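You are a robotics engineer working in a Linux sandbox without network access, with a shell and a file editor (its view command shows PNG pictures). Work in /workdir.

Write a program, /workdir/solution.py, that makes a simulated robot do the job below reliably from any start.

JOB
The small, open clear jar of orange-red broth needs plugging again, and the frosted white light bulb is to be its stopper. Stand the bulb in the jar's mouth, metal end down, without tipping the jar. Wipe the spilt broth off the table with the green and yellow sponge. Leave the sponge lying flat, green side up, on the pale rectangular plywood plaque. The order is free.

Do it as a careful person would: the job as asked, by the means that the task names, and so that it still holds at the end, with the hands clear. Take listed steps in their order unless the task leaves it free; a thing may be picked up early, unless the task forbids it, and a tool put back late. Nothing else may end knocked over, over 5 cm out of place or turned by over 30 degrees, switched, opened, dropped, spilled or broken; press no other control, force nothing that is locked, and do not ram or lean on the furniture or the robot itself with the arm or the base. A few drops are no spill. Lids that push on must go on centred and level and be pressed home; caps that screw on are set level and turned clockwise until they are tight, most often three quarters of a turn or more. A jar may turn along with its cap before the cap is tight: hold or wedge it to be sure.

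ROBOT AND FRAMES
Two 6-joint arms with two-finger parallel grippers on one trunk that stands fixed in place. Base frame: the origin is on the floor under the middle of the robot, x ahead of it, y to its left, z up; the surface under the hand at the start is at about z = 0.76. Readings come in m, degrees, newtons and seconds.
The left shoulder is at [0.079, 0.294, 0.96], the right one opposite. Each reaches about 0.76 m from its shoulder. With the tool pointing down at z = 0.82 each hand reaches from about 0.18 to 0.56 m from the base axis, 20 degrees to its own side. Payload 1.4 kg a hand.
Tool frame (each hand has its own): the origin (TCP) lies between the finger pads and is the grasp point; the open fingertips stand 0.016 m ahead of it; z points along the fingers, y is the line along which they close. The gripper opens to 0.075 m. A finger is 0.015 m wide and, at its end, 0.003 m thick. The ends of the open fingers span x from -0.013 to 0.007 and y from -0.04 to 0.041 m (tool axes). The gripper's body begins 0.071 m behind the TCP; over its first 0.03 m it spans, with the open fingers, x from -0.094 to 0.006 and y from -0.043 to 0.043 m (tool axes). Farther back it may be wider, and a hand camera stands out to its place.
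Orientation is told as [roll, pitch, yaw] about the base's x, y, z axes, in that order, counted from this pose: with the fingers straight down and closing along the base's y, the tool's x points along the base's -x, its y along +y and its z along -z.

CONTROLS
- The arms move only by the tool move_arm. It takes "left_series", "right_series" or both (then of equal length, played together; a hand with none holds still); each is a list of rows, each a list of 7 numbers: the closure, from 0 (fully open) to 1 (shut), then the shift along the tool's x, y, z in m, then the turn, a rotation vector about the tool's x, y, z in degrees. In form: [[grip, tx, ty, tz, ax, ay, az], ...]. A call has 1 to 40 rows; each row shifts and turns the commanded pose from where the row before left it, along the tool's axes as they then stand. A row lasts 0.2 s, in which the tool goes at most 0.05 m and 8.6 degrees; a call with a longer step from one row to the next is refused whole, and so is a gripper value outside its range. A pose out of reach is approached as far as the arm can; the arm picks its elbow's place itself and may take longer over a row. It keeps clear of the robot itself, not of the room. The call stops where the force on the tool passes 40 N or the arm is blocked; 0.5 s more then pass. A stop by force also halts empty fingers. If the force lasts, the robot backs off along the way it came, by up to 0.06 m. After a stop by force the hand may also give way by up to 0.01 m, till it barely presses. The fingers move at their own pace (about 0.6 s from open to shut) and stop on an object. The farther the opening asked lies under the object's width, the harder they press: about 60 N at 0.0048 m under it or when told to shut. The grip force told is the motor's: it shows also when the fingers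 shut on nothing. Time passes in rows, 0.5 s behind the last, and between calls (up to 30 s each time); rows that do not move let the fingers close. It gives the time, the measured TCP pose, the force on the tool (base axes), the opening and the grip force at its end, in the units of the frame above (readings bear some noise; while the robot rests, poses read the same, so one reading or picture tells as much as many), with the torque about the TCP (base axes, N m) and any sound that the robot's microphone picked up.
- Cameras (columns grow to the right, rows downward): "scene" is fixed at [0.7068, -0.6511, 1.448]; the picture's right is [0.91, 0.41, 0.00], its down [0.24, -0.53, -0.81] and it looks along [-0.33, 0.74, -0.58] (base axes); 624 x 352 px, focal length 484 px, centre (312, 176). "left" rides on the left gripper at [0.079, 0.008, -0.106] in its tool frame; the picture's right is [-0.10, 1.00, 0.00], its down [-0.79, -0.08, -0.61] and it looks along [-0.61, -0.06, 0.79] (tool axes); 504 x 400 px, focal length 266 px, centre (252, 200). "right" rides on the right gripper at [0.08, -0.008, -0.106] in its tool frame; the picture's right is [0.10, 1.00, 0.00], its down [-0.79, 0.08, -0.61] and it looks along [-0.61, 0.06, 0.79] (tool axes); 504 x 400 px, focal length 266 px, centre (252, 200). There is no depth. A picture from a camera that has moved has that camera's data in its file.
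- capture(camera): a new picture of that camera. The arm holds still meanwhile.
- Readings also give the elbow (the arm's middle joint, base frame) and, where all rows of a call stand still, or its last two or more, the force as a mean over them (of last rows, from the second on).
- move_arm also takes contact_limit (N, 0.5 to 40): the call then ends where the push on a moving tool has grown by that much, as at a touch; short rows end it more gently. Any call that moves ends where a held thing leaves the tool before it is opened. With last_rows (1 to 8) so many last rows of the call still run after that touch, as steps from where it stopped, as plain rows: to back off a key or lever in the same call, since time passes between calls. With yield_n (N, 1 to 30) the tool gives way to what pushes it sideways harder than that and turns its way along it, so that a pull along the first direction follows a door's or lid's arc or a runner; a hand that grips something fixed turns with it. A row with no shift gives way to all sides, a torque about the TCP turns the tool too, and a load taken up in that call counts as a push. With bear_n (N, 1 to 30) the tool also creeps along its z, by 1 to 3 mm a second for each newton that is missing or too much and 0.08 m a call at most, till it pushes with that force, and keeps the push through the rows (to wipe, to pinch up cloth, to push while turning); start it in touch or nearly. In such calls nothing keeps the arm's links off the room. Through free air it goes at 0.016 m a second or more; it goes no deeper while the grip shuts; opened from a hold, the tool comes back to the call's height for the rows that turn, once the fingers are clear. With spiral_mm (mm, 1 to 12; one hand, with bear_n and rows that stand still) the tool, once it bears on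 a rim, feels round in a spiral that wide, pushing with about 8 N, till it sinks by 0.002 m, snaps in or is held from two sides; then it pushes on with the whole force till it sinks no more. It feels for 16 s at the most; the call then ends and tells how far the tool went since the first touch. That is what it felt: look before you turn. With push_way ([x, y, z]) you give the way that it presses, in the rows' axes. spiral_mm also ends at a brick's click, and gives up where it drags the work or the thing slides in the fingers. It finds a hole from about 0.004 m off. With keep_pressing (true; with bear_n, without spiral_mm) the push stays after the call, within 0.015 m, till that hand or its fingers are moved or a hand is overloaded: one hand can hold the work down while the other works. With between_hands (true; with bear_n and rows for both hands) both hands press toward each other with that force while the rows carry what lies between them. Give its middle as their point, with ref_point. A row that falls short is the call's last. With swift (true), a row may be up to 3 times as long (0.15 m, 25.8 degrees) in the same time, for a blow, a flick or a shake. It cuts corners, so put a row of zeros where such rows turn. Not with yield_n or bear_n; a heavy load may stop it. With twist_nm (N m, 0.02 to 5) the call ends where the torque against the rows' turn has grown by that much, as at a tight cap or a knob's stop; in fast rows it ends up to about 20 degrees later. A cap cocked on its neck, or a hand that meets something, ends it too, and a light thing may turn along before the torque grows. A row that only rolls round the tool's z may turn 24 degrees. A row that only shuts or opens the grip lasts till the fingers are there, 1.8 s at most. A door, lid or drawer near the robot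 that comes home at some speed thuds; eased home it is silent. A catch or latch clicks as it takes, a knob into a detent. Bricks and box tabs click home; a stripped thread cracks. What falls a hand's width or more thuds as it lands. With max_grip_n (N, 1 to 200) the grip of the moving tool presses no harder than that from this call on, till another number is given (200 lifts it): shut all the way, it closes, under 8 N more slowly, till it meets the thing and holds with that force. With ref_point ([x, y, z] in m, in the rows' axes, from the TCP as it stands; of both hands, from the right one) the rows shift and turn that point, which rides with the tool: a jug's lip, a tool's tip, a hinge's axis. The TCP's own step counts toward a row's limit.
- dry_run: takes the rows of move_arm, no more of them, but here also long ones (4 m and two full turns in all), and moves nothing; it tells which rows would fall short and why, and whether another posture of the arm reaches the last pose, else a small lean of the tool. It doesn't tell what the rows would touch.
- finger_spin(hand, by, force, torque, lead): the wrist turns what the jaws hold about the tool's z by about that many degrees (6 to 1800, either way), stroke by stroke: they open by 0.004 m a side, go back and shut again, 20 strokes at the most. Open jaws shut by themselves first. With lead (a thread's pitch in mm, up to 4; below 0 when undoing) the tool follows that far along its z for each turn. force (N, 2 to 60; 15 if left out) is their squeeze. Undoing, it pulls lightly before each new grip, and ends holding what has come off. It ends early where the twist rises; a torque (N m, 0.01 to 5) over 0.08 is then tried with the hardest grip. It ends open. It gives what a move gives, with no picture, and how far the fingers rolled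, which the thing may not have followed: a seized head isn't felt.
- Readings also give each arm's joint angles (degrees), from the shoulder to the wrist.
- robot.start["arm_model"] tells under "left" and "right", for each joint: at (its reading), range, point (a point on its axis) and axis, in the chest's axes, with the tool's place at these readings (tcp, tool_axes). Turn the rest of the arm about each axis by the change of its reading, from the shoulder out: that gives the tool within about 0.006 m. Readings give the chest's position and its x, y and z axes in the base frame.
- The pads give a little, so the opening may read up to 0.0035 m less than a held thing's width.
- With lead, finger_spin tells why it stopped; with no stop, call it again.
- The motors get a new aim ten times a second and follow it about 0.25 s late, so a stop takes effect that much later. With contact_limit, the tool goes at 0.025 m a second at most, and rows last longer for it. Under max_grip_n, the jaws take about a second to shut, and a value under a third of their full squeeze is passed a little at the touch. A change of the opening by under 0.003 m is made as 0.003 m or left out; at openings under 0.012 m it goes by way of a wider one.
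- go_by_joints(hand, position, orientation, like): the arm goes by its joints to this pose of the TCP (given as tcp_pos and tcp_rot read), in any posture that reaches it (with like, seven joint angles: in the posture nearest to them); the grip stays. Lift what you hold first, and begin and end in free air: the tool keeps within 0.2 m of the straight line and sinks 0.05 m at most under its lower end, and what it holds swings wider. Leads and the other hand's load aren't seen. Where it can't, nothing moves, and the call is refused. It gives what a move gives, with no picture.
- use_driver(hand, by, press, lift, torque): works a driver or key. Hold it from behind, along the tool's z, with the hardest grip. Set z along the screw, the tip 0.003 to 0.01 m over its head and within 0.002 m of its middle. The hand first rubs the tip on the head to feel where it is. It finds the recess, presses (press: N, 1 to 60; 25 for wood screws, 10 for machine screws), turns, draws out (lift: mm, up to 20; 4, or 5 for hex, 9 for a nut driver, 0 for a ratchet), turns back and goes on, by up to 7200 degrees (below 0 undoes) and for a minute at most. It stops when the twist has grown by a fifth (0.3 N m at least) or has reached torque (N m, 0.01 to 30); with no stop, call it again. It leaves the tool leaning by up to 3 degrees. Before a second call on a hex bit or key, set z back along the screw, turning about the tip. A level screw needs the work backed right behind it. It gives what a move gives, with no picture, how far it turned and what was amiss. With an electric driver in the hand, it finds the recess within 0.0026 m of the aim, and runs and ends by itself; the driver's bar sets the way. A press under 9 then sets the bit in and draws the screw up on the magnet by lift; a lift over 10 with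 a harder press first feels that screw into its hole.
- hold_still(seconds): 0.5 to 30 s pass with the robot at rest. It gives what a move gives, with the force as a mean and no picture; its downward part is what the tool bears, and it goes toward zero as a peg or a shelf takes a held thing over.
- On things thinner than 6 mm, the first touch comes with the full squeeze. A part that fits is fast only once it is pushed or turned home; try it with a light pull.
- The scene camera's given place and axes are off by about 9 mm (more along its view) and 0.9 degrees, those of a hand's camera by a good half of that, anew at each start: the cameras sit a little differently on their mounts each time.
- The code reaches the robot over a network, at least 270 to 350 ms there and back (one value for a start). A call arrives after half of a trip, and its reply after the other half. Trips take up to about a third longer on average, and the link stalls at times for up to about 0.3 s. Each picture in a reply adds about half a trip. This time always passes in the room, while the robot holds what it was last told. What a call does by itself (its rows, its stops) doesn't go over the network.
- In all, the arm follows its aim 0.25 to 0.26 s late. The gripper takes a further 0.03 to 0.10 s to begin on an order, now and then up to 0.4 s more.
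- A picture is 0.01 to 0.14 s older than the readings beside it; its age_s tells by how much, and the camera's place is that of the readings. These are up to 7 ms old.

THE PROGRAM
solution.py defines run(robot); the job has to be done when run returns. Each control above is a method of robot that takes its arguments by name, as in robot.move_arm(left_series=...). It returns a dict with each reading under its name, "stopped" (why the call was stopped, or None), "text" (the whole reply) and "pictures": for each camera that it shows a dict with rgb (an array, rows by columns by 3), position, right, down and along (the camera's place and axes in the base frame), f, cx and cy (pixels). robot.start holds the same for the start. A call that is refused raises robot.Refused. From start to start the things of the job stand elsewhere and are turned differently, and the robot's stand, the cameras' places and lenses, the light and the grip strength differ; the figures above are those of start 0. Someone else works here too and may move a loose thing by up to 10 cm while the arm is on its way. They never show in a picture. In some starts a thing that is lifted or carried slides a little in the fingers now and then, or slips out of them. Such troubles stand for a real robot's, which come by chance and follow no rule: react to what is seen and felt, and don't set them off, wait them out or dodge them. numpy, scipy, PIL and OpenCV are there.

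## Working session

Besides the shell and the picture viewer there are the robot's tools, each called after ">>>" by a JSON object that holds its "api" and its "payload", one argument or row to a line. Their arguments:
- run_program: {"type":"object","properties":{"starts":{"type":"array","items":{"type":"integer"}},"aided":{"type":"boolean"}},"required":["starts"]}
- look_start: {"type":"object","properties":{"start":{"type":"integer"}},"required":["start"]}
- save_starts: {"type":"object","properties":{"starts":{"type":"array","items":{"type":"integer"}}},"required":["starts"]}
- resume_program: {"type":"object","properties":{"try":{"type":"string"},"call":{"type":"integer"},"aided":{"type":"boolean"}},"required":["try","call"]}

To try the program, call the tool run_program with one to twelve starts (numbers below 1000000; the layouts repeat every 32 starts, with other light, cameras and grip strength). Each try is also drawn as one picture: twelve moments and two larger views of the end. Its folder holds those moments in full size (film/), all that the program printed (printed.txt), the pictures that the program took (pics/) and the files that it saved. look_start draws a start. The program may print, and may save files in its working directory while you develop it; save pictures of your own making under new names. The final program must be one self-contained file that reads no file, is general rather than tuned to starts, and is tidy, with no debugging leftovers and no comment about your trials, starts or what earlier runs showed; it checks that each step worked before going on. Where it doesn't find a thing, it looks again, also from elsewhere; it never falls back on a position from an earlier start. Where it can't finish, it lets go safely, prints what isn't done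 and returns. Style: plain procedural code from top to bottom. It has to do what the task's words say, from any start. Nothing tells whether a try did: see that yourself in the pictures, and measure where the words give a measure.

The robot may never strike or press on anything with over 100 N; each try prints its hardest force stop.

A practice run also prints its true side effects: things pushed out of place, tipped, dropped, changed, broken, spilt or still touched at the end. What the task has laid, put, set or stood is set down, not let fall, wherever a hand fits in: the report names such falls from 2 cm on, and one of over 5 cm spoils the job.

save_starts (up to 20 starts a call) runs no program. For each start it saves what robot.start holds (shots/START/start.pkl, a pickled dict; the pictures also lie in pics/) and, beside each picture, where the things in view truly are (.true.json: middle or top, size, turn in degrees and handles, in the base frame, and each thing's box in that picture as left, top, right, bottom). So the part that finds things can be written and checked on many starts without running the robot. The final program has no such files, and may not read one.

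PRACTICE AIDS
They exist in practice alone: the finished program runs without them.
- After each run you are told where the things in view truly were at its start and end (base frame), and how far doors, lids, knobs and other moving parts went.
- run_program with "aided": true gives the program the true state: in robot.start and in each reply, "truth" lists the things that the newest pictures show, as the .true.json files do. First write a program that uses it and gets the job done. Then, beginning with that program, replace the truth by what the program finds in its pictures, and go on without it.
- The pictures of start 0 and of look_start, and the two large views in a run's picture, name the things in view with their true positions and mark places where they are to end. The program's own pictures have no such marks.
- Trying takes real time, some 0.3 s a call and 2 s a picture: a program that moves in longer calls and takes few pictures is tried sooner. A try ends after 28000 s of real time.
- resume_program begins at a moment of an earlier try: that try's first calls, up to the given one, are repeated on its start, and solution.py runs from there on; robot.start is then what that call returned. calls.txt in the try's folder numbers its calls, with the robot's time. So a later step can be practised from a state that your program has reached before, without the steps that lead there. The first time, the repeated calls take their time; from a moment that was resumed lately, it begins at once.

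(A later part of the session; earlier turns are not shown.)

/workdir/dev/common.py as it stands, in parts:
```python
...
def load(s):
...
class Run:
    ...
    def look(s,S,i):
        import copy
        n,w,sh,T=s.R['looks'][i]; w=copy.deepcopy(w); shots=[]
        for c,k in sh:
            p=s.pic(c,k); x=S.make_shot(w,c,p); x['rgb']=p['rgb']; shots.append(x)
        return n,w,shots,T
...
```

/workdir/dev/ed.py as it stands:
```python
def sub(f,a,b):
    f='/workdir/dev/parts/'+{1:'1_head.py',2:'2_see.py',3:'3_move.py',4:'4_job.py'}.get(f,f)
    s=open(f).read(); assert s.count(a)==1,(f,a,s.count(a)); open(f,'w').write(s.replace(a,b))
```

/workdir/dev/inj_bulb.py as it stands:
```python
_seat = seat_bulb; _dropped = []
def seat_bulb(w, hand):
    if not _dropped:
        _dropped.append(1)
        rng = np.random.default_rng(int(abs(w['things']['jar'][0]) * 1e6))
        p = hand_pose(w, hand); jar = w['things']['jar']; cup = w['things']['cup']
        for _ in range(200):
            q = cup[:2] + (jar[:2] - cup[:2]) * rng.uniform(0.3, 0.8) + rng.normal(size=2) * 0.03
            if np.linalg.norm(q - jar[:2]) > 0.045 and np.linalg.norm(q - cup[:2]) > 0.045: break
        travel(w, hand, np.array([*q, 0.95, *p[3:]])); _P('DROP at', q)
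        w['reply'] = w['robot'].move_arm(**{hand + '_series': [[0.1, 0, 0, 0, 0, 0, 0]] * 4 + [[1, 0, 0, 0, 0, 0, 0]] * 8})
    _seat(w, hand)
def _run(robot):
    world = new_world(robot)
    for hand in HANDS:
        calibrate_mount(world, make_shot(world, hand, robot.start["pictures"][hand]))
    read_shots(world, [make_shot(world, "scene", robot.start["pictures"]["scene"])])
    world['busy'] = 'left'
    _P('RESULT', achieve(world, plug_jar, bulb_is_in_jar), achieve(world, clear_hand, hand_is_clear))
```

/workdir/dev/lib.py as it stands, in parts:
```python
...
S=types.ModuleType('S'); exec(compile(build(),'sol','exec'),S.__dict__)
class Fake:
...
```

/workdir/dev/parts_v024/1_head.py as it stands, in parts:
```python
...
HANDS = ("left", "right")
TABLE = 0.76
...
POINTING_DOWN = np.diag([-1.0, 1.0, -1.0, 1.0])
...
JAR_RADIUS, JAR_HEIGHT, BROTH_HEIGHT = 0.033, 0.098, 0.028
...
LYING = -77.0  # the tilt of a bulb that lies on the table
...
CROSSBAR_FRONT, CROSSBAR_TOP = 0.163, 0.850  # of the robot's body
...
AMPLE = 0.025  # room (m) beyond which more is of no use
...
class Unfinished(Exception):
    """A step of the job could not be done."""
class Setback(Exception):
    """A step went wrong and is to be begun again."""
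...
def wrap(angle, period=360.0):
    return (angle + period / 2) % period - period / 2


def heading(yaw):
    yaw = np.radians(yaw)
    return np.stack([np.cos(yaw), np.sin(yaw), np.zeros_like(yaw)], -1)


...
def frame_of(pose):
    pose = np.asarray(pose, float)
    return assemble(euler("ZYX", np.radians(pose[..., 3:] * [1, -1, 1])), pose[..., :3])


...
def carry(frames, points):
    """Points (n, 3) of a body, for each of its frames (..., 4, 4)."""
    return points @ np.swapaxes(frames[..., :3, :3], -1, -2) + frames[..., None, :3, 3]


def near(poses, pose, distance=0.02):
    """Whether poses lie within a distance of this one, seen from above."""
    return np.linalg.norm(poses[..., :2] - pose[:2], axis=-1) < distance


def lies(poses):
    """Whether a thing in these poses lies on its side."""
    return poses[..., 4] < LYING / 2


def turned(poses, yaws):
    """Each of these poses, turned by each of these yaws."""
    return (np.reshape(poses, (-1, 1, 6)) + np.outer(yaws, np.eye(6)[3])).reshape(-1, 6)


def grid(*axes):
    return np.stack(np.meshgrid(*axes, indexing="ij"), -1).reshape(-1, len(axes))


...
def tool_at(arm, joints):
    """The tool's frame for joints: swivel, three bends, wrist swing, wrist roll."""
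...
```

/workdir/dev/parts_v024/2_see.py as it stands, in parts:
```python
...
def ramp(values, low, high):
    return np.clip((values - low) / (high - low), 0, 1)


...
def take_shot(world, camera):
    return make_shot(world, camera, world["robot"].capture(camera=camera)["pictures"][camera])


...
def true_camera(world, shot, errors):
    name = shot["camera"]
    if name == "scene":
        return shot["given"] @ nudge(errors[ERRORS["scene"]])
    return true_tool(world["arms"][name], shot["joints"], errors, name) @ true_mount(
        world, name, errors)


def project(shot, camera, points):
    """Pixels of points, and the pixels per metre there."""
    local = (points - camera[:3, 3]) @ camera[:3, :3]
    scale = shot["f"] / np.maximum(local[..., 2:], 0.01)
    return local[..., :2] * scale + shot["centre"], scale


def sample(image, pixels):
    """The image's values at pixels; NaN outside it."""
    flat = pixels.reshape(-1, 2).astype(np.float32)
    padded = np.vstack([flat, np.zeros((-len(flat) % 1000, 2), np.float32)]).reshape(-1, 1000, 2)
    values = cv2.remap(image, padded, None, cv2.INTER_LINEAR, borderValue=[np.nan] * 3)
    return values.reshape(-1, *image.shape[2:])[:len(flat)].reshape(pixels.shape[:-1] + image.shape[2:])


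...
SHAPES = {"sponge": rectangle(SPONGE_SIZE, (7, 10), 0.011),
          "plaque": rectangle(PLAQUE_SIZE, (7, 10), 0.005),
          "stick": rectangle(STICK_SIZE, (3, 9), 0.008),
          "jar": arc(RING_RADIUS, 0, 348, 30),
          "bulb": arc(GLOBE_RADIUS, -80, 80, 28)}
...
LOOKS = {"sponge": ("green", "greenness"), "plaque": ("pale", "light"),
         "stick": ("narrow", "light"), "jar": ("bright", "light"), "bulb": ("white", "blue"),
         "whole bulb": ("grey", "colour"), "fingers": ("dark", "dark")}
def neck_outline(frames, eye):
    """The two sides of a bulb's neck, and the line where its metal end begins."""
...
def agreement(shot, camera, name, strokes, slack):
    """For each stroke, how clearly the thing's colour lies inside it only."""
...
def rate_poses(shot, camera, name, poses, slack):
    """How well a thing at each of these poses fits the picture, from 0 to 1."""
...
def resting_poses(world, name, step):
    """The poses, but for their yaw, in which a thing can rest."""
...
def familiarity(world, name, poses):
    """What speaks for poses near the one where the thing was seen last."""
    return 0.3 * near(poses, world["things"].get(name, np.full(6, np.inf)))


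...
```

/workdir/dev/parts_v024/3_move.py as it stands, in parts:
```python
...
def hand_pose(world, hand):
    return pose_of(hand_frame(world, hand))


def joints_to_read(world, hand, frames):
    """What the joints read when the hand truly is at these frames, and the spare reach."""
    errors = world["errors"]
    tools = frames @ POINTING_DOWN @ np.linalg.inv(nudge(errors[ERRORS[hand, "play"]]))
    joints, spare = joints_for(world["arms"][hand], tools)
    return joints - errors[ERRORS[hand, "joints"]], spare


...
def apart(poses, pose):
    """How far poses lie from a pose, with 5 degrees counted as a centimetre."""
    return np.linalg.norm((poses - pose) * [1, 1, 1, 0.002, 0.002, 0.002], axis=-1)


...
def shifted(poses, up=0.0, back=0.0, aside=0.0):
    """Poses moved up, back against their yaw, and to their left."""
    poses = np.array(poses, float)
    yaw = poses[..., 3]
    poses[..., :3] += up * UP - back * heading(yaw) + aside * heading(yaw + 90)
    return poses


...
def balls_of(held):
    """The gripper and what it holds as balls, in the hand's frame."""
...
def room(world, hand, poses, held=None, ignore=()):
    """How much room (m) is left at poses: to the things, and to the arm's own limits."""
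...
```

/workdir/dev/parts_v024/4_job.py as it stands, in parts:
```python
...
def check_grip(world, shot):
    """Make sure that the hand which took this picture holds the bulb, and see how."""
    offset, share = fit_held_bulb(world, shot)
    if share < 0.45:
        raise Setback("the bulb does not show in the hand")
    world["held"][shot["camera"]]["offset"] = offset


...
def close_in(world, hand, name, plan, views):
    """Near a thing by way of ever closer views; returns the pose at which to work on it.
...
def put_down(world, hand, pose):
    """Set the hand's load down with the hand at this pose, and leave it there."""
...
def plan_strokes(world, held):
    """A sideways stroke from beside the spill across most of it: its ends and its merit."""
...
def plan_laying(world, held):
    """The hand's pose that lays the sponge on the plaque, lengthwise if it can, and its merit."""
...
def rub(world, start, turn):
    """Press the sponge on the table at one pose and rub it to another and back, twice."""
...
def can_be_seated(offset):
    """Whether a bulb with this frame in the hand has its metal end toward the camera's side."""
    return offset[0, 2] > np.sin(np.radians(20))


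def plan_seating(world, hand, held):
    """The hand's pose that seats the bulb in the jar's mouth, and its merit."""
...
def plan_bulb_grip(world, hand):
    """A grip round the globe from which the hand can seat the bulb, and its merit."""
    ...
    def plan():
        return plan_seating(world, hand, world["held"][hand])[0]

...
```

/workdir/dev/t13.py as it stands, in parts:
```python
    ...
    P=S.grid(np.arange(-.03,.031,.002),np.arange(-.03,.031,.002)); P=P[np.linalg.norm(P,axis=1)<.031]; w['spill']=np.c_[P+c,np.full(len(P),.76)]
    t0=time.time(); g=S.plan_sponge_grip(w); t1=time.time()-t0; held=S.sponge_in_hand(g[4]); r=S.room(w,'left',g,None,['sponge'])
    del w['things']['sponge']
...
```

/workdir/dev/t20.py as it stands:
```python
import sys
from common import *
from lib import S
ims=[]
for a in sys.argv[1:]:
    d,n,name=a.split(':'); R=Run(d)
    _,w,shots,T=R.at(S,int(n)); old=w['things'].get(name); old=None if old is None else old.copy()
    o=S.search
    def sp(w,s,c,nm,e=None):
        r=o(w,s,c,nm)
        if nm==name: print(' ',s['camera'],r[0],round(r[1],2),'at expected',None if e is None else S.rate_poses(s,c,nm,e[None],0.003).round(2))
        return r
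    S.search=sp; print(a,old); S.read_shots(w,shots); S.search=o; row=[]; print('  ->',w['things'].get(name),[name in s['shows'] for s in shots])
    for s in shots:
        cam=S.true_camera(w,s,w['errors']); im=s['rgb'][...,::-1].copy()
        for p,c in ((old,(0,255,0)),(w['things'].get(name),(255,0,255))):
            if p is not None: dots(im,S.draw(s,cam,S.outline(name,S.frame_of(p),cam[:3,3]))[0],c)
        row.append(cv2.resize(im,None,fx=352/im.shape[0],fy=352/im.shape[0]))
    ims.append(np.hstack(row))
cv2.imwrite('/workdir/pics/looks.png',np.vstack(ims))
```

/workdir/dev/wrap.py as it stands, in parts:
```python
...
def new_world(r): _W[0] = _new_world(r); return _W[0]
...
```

```bash
cd /workdir/dev; python - <<'E'
from ed import sub
sub(1,'''GLOBE_RADIUS, GLOBE_IN_CUP = 0.030, 0.080
CUP_RADIUS, CUP_HEIGHT = 0.034, 0.060
GLOBE_IN_JAR = JAR_HEIGHT + 0.021
''','''CUP_RADIUS, CUP_HEIGHT = 0.034, 0.060
GLOBE_RADIUS = 0.030
GLOBE_ON_TABLE, GLOBE_IN_CUP, GLOBE_IN_JAR = 0.076, 0.080, 0.119  # its heights as the bulb stands
''')
sub(2,'''        poses[:, [2, 4]] = TABLE + GLOBE_RADIUS, LYING
''','''        lying = poses.copy()
        lying[:, [2, 4]], poses[:, 2] = (TABLE + GLOBE_RADIUS, LYING), TABLE + GLOBE_ON_TABLE
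        poses = np.vstack([poses, lying])
''')
sub(2,'''            inside = near(poses, things[holder], 0.008)
            poses[inside, 2], poses[inside, 4] = TABLE + height, 0
            poses = poses[inside | ~near(poses, things[holder], 0.056)]
''','''            inside = near(poses, things[holder], 0.008) & ~lies(poses)
            poses[inside, 2] = TABLE + height
            poses = poses[inside | ~near(poses, things[holder], 0.04)]
''')
sub(2,'''def search(world, shot, camera, name):
    """Where in the work area a resting thing fits the picture best, and how well."""
    is_round = name in ("jar", "bulb")
    step = 0.003 if is_round else 0.007
    poses = resting_poses(world, name, step)
    probes = poses[:, None, :3] + (SHAPES[name][::6, 0] if name == "jar" else np.zeros((1, 3)))
    colour = sample(shot["maps"][LOOKS[name][0]], project(shot, camera, probes)[0])
    poses = poses[np.nan_to_num(colour).mean(1) > 0.35]
    if not len(poses):
''','''def has_colour(shot, camera, name, poses):
    """Whether the picture has a thing's colour at these poses."""
    probes = poses[:, None, :3] + (SHAPES[name][::6, 0] if name == "jar" else np.zeros((1, 3)))
    colour = sample(shot["maps"][LOOKS[name][0]], project(shot, camera, probes)[0])
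    return np.nan_to_num(colour).mean(1) > 0.35


def search(world, shot, camera, name, scene):
    """Where in the work area a resting thing fits the picture best, and how well.

    A bulb that has left its cup may rest at several heights, so a new place
    for it has to be white in the scene picture as well.
    """
    is_round = name in ("jar", "bulb")
    step = 0.003 if is_round else 0.007
    poses = resting_poses(world, name, step)
    poses = poses[has_colour(shot, camera, name, poses)]
    if name == "bulb" and world["bulb lifted"] and len(poses):
        white = has_colour(scene, true_camera(world, scene, world["errors"]), name, poses)
        poses = poses[white | (familiarity(world, name, poses) > 0)]
    if not len(poses):
''')
sub(2,'''    pose = poses[best]
    if lies(pose):
        ways = turned(pose, np.arange(0, 360, 3))
        pose = ways[rate_poses(shot, camera, "whole bulb", ways, 0.003).argmax()]
    return pose, scores[best]
''','''    return poses[best], scores[best]


def yaw_of_lying_bulb(world, shots, last):
    """The yaw at which the bulb's neck fits the pictures; if none shows it, the last one."""
    poses = turned(world["things"]["bulb"], np.arange(0, 360, 3))
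    scores = familiarity_of_yaw = 0.3 * lies(last) * near(poses, last) * ramp(
        np.abs(wrap(poses[:, 3] - last[3])), 40, 10)
    for shot in shots:
        camera = true_camera(world, shot, world["errors"])
        necks = neck_outline(frame_of(poses), camera[:3, 3])
        scores = scores + agreement(shot, camera, "whole bulb", necks, 0.003).mean(-1)
    return wrap(poses[scores.argmax(), 3])
''')
sub(2,'scores = familiarity_of_yaw = 0.3','scores = 0.3')
sub(2,'''    return 0.3 * near(poses, world["things"].get(name, np.full(6, np.inf)))''','''    last = world["things"].get(name, np.full(6, np.inf))
    return 0.3 * (np.linalg.norm(poses[..., :3] - last[:3], axis=-1) < 0.02)''')
sub(2,'pose, score = search(world, shot, camera, name)','pose, score = search(world, shot, camera, name, shots[0])')
sub(2,'''    held = [thing["name"] for thing in world["held"].values() if thing]
''','''    held = [thing["name"] for thing in world["held"].values() if thing]
    bulb = world["things"].get("bulb", np.zeros(6))
''')
sub(2,'''        world["things"]["cup"] = world["things"]["bulb"].copy()
''','''        world["things"]["cup"] = world["things"]["bulb"].copy()
    elif "bulb" in world["things"] and lies(world["things"]["bulb"]):
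        world["things"]["bulb"][3] = yaw_of_lying_bulb(world, shots, bulb)
''')
# ---- moving
sub(3,'''def between(poses, stride):''','''def reach_left(world, hand, poses):
    """How far (m) the arm is from its full stretch and from the ends of its joints."""
    joints, spare = joints_to_read(world, hand, frame_of(poses))
    limits = world["arms"][hand]["limits"]
    leeway = np.minimum(joints - limits[:, 0], limits[:, 1] - joints).min(-1)
    return np.minimum(spare, 0.12 * leeway)


def between(poses, stride):''')
sub(3,'''    path = between([hand_pose(world, hand), *poses], stride)
    for _ in range(4):
''','''    path = between([hand_pose(world, hand), *poses], stride)
    reach = reach_left(world, hand, path)
    if reach.min() < min(reach[0], 0) - 0.002:
        raise Setback("the way is out of the arm's reach")
    for _ in range(4):
''')
sub(3,'''    frames = frame_of(poses)
    joints, spare = joints_to_read(world, hand, frames)
    limits = world["arms"][hand]["limits"]
    leeway = np.minimum(joints - limits[:, 0], limits[:, 1] - joints).min(-1)
    least = np.minimum(spare, 0.12 * leeway)
    for pose in world["barred"][hand]:
        least = np.minimum(least, apart(poses, pose) - 0.03)
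    balls = balls_of(held)
    x, _, z = np.moveaxis(carry(tool_at(world["arms"][hand], joints) @ POINTING_DOWN, balls[:, :3]), -1, 0)
    gaps = np.minimum(x, np.maximum(x - CROSSBAR_FRONT, z - CROSSBAR_TOP))
    least = np.minimum(least, (gaps - balls[:, 3]).min(-1))
''','''    frames, balls = frame_of(poses), balls_of(held)
    least = reach_left(world, hand, poses)
    for pose in world["barred"][hand]:
        least = np.minimum(least, apart(poses, pose) - 0.03)
    as_read = tool_at(world["arms"][hand], joints_to_read(world, hand, frames)[0]) @ POINTING_DOWN
    x, y, z = np.moveaxis(carry(as_read, balls[:, :3]), -1, 0)
    column = world["arms"][OTHER[hand]]["base"]
    gaps = np.min([x, np.maximum(x - CROSSBAR_FRONT, z - CROSSBAR_TOP),
                   np.hypot(x - column[0], y - column[1]) - COLUMN_RADIUS], 0)
    least = np.minimum(least, (gaps - balls[:, 3]).min(-1))
''')
sub(1,'''HANDS = ("left", "right")
''','''HANDS = ("left", "right")
OTHER = {"left": "right", "right": "left"}
''')
sub(1,'''CROSSBAR_FRONT, CROSSBAR_TOP = 0.163, 0.850  # of the robot's body
''','''CROSSBAR_FRONT, CROSSBAR_TOP, COLUMN_RADIUS = 0.163, 0.850, 0.08  # of the robot's body
''')
sub(3,'''    merits = least - costs - 0.1 * (least < 0.004)
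    return poses[merits.argmax()], merits.max()
''','''    merits = worth_of(least) - costs
    return poses[merits.argmax()], merits.max()


def workable(plan, purpose):
    """The poses of a plan, unless the hand has no room for them."""
    if plan[1] < -0.5:
        raise Unfinished(f"there is no way to {purpose}")
    return plan[0]
''')
sub(3,'''def choose(world, hand, poses, stations, costs, held=None, ignore=()):''','''def worth_of(least):
    """What so much room is worth: little counts against a plan, and none rules it out."""
    return least.clip(None, AMPLE) - 0.1 * (least < 0.004) - 1.0 * (least < -0.003)


def choose(world, hand, poses, stations, costs, held=None, ignore=()):''')
sub(3,'''for station in [(0, 0), *stations]], 0).clip(None, AMPLE)''','''for station in [(0, 0), *stations]], 0)''')
sub(4,'''    least = room(world, "left", stops, held).min(1).clip(None, AMPLE)
    merits = (least - 0.1 * (least < 0.004) - 0.1 * (1 - ramp(inside, 0, 0.014).mean(1))
''','''    merits = (worth_of(room(world, "left", stops, held).min(1))
              - 0.1 * (1 - ramp(inside, 0, 0.014).mean(1))
''')
sub(4,'''    lookers = [hand] + [other for other in HANDS if other != hand and not world["held"][hand]]
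''','''    lookers = [hand] if world["held"][hand] else [hand, OTHER[hand]]
''')
sub(4,'''    plan() gives that pose, and each of views(pose) the pose for a look.
    """
    work, stage = plan(), 0
''','''    plan() gives that pose and its merit, and each of views(pose) the pose for a look.
    """
    work, stage = workable(plan(), f"get at the {name}"), 0
''')
sub(4,'before, work = work, plan()','before, work = work, workable(plan(), f"get at the {name}")')
sub(4,'''                  ["sponge", "plaque"])[0]''','''                  ["sponge", "plaque"])''')
sub(4,'''rub(world, *plan_strokes(world, world["held"]["left"])[0])''','''rub(world, *workable(plan_strokes(world, world["held"]["left"]), "get at the spill"))''')
sub(4,'''                    lambda: plan_laying(world, world["held"]["left"])[0], [beside])''','''                    lambda: plan_laying(world, world["held"]["left"]), [beside])''')
sub(4,'''    """Whether a bulb with this frame in the hand has its metal end toward the camera's side."""
    return offset[0, 2] > np.sin(np.radians(20))''','''    """Whether a hand with the bulb at this frame in it holds it upright at a good tilt."""
    outward, sideways, along = offset[:3, 2]
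    return outward > 0.3 and along > 0.1 and abs(sideways) < 0.35''')
sub(4,'''        turns, tilts = np.array([0, -15, 15, 180, 165, 195]), np.arange(-35, 26, 10)
        yaws, tilts = grid(wrap(bulb[3] + turns), tilts).T
''','''        turns = grid([0, 180], np.arange(-30, 31, 15)).sum(1)
        yaws, tilts = grid(wrap(bulb[3] + turns), [-35, -25, -15, -5, 15, 25, 35, 45]).T
''')
sub(4,'''    return choose(world, hand, poses, [(0.03, 0.035), (0.08, 0.04), (0.09, 0)], costs, None,
                  ["bulb", *holders])
''','''    return choose(world, hand, poses, [*approach_to(bulb), (0.09, 0)], costs, None,
                  ["bulb", *holders])


def approach_to(bulb):
    """The shifts (up, back) from the grip at which the hand looks on its way there."""
    return [(0.07, 0.045), (0.03, 0.03)] if lies(bulb) else [(0.12, 0.09), (0.07, 0.045), (0.03, 0.03)]
''')
sub(4,'''    grip = close_in(world, hand, "bulb", lambda: plan_bulb_grip(world, hand)[0],
                    [lambda pose: shifted(pose, 0.12, 0.09), lambda pose: shifted(pose, 0.07, 0.045),
                     lambda pose: shifted(pose, 0.03, 0.03)])
''','''    views = [partial(shifted, up=up, back=back) for up, back in approach_to(world["things"]["bulb"])]
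    grip = close_in(world, hand, "bulb", lambda: plan_bulb_grip(world, hand), views)
''')
sub(1,'from contextlib import suppress\n','from contextlib import suppress\nfrom functools import partial\n')
sub(4,'''    put_down(world, hand, choose(world, hand, poses, [(0.075, 0)], costs, held)[0])''','''    plan = choose(world, hand, poses, [(0.075, 0)], costs, held)
    put_down(world, hand, workable(plan, "turn the bulb"))''')
sub(4,'''        return plan_seating(world, hand, world["held"][hand])[0]
''','''        return plan_seating(world, hand, world["held"][hand])
''')
sub(4,'before, pose = pose, plan()','before, pose = pose, plan()[0]')
sub(4,'''    check_grip(world, take_shot(world, hand))
    pose = close_in''','''    check_grip(world, take_shot(world, hand))
    pose = close_in''')
E
sed -i 's/g=S.plan_sponge_grip(w);/g=S.plan_sponge_grip(w)[0];/' t13.py; sed -i 's/def sp(w,s,c,nm,e=None):/def sp(w,s,c,nm,e=None):/; s/r=o(w,s,c,nm)/r=o(w,s,c,nm,e)/' t20.py t21.py
python mk.py wrap.py inj_bulb.py; python t13.py | cut -c1-140
cat > t25.py <<'E'
from common import *
from lib import *
import collections,time
rng=np.random.default_rng(0); C=collections.Counter()
for s in range(32):
    st,T,B=load(s); w=S.new_world(Fake(st))
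    if 'jar' not in T: continue
    T['sponge']=T['plaque']
    for n,z in dict(sponge=.804,plaque=.772,jar=.8427,bulb=.84).items(): w['things'][n]=np.array([*T[n][:2],z,T[n][3],0,0])
    cup=w['things']['cup']=w['things']['bulb']; jar=w['things']['jar']
    for k in range(3):
        while 1:
            q=cup[:2]+(jar[:2]-cup[:2])*rng.uniform(0,1)+rng.normal(size=2)*.05; yaw=rng.uniform(-180,180); e=q-.06*S.heading(yaw)[:2]
            if min(np.linalg.norm(q-x[:2]) for x in(cup,jar))>.064 and min(np.linalg.norm(e-x[:2]) for x in(cup,jar))>.048 and np.linalg.norm(q-T['plaque'][:2])>.08: break
        w['things']['bulb']=np.array([*q,.79,yaw,-77,0]); t0=time.time()
        r={h:S.plan_bulb_grip(w,h) for h in S.HANDS}; h=max(r,key=lambda h:r[h][1]); g,m=r[h]
        off=np.linalg.inv(S.frame_of(g))@S.frame_of(w['things']['bulb'])
        C['none' if m<-.5 else ('seat' if S.can_be_seated(off) else 'turn'),'far' if q[0]>.56 else 'near']+=1
        w['things']['bulb']=np.array([*q,.836,0,0,0]); m=max(S.plan_bulb_grip(w,h)[1] for h in S.HANDS); C['standing',m>-.5]+=1
print(sorted(C.items()),time.time()-t0)
E
python t25.py
```

```text
1650 lines
 0 sp y   5 t30 r131 | wipe y -15 len102 m 28 | lay off  0 r 90 m 25 | r y  19 t65 m 46 seat t65 m 22
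 1 sp y  63 t30 r 39 | wipe y -25 len 81 m 24 | lay off  0 r 52 m 24 | r y  19 t45 m 50 seat t45 m 25
 2 sp y -11 t20 r 46 | wipe y -21 len101 m 29 | lay off  0 r116 m 25 | r y  15 t55 m 48 seat t55 m 25
 3 sp y -66 t20 r 92 | wipe y -10 len102 m 28 | lay off  0 r 58 m 25 | r y  37 t45 m 49 seat t45 m 25
 4 sp y -32 t30 r 81 | wipe y -15 len102 m 28 | lay off  0 r 55 m 24 | r y  19 t50 m 49 seat t50 m 25
 5 sp y -79 t20 r 89 | wipe y -18 len101 m 29 | lay off  0 r 28 m 25 | r y  23 t45 m 50 seat t45 m 25
 6 sp y -16 t40 r 31 | wipe y -15 len102 m 28 | lay off  0 r 26 m 24 | r y  19 t50 m 49 seat t50 m 25
 7 sp y  38 t40 r119 | wipe y -10 len102 m 28 | lay off-10 r 27 m 23 | r y  27 t60 m 47 seat t60 m 25
 8 sp y  -5 t30 r 85 | wipe y -16 len101 m 28 | lay off  0 r 42 m 25 | r y  21 t50 m 49 seat t50 m 25
 9 sp y  -1 t20 r 49 | wipe y -10 len102 m 28 | lay off  0 r 71 m 24 | r y  27 t45 m 50 seat t45 m 25
10 sp y  42 t30 r 62 | wipe y -15 len102 m 28 | lay off  0 r 48 m 24 | r y  19 t50 m 49 seat t50 m 25
11 sp y -37 t20 r 89 | wipe y -10 len102 m 28 | lay off  0 r 87 m 25 | r y  27 t45 m 50 seat t45 m 25
12 sp y  31 t30 r 67 | wipe y -21 len101 m 29 | lay off  0 r 31 m 25 | r y  15 t45 m 50 seat t45 m 25
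13 sp y -36 t 0 r 32 | wipe y -18 len101 m 29 | lay off  0 r 46 m 24 | r y  23 t45 m 50 seat t45 m 25
14 sp y -64 t20 r118 | wipe y -21 len101 m 29 | lay off  0 r 41 m 24 | r y  15 t45 m 50 seat t45 m 25
15 sp y  -6 t20 r 58 | wipe y -21 len101 m 29 | lay off  0 r 75 m 25 | r y  15 t45 m 50 seat t45 m 25
16 sp y -61 t 0 r 55 | wipe y -18 len101 m 29 | lay off  0 r 26 m 24 | r y  23 t45 m 50 seat t45 m 25
17 sp y -16 t10 r 51 | wipe y -16 len101 m 27 | lay off-10 r 24 m 22 | r y  21 t50 m 49 seat t50 m 24
18 sp y -37 t10 r113 | wipe y -28 len101 m 26 | lay off  0 r 22 m 21 | r y  23 t50 m 48 seat t50 m 25
19 sp y -45 t20 r111 | wipe y  -9 len102 m 27 | lay off  0 r 45 m 25 | r y  24 t55 m 48 seat t55 m 25
20 sp y   8 t10 r 32 | wipe y -10 len102 m 27 | lay off  0 r 37 m 24 | r y  27 t50 m 49 seat t50 m 25
21 sp y -29 t20 r 39 | wipe y -23 len101 m 29 | lay off-80 r 26 m 13 | r y  17 t45 m 50 seat t45 m 25
22 sp y -89 t20 r 19 | wipe y  -9 len102 m 26 | lay off  0 r 52 m 24 | r y  24 t45 m 50 seat t45 m 25
23 sp y  27 t40 r 78 | wipe y -16 len101 m 27 | lay off 10 r 30 m 23 | r y  21 t45 m 50 seat t45 m 25
24 sp y -58 t20 r 76 | wipe y -18 len101 m 29 | lay off  0 r 24 m 24 | r y  23 t45 m 50 seat t45 m 25
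25 sp y  63 t20 r 56 | wipe y -10 len102 m 28 | lay off  0 r 26 m 25 | r y  27 t45 m 50 seat t45 m 25
26 sp y -12 t30 r 31 | wipe y -21 len101 m 29 | lay off-20 r 27 m 22 | r y  25 t45 m 48 seat t45 m 25
27 sp y  27 t20 r 31 | wipe y -18 len101 m 29 | lay off  0 r 31 m 25 | r y  23 t45 m 50 seat t45 m 25
28 sp y  -4 t20 r 16 | wipe y -21 len101 m 29 | lay off  0 r 65 m 25 | r y  15 t45 m 50 seat t45 m 25
29 sp y -82 t20 r 83 | wipe y -10 len102 m 28 | lay off  0 r 44 m 25 | r y  27 t45 m 50 seat t45 m 25
30 sp y   6 t30 r 91 | wipe y -16 len101 m 28 | lay off-30 r 33 m 19 | r y  21 t45 m 50 seat t45 m 25
31 sp y -39 t40 r104 | wipe y -19 len101 m 29 | lay off-50 r 25 m 17 | r y  53 t55 m 44 seat t55 m 25
1.3646092414855957
[(('none', 'far'), 8), (('none', 'near'), 10), (('seat', 'near'), 9), (('standing', np.True_), 93), (('turn', 'far'), 21), (('turn', 'near'), 45)] 1.1839210987091064
```

```bash
cd /workdir && ls dev dev/parts runs | head -150 && wc -l dev/parts/*.py
```

```text
dev:
cal.pkl
col.py
common.py
ed.py
efit.py
exp1.py
inj_bulb.py
kin0.py
lg.sh
lib.py
m0.png
m1.png
m2.png
mk.py
mont.py
o1.txt
o2.txt
parts
parts_v009
parts_v015
parts_v022
parts_v024
res.py
sum.sh
t1.py
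t10.py
t11.py
t12.py
t13.py
t14.py
t15.py
t16.py
t17.py
t18.py
t19.py
t2.py
t20.py
t21.py
t22.py
t23.py
t24.py
t25.py
t3.py
t4.py
t5.py
t6.py
t7.py
t8.py
t9.py
tab.py
view.py
wrap.py

dev/parts:
1_head.py
2_see.py
3_move.py
4_job.py

runs:
003_start0
004_start10
004_start17
004_start19
004_start2
004_start4
004_start8
005_start0
006_start0
007_start1
008_start1
008_start3
008_start6
008_start7
009_start0
009_start2
009_start4
009_start5
009_start6
009_start7
009_start8
009_start9
010_start10
010_start11
010_start12
010_start13
010_start14
010_start15
010_start16
010_start17
010_start18
010_start19
010_start20
010_start21
011_start14
012_start14
013_start18
014_start0
015_start21
015_start22
015_start23
015_start24
015_start25
015_start26
015_start27
015_start28
015_start29
015_start30
015_start31
015_start46
016_start25
017_start100
017_start101
017_start102
017_start103
017_start104
017_start105
017_start106
017_start107
017_start108
017_start109
017_start110
017_start126
018_start106
019_start106
020_start106
021_start106
022_start106
023_start201
024_start300
024_start301
024_start302
024_start303
024_start304
024_start305
024_start306
024_start307
024_start308
024_start309
024_start310
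024_start311
025_start0
025_start1
025_start2
025_start3
025_start4
025_start5
  256 dev/parts/1_head.py
  528 dev/parts/2_see.py
  271 dev/parts/3_move.py
  506 dev/parts/4_job.py
 1561 total
```

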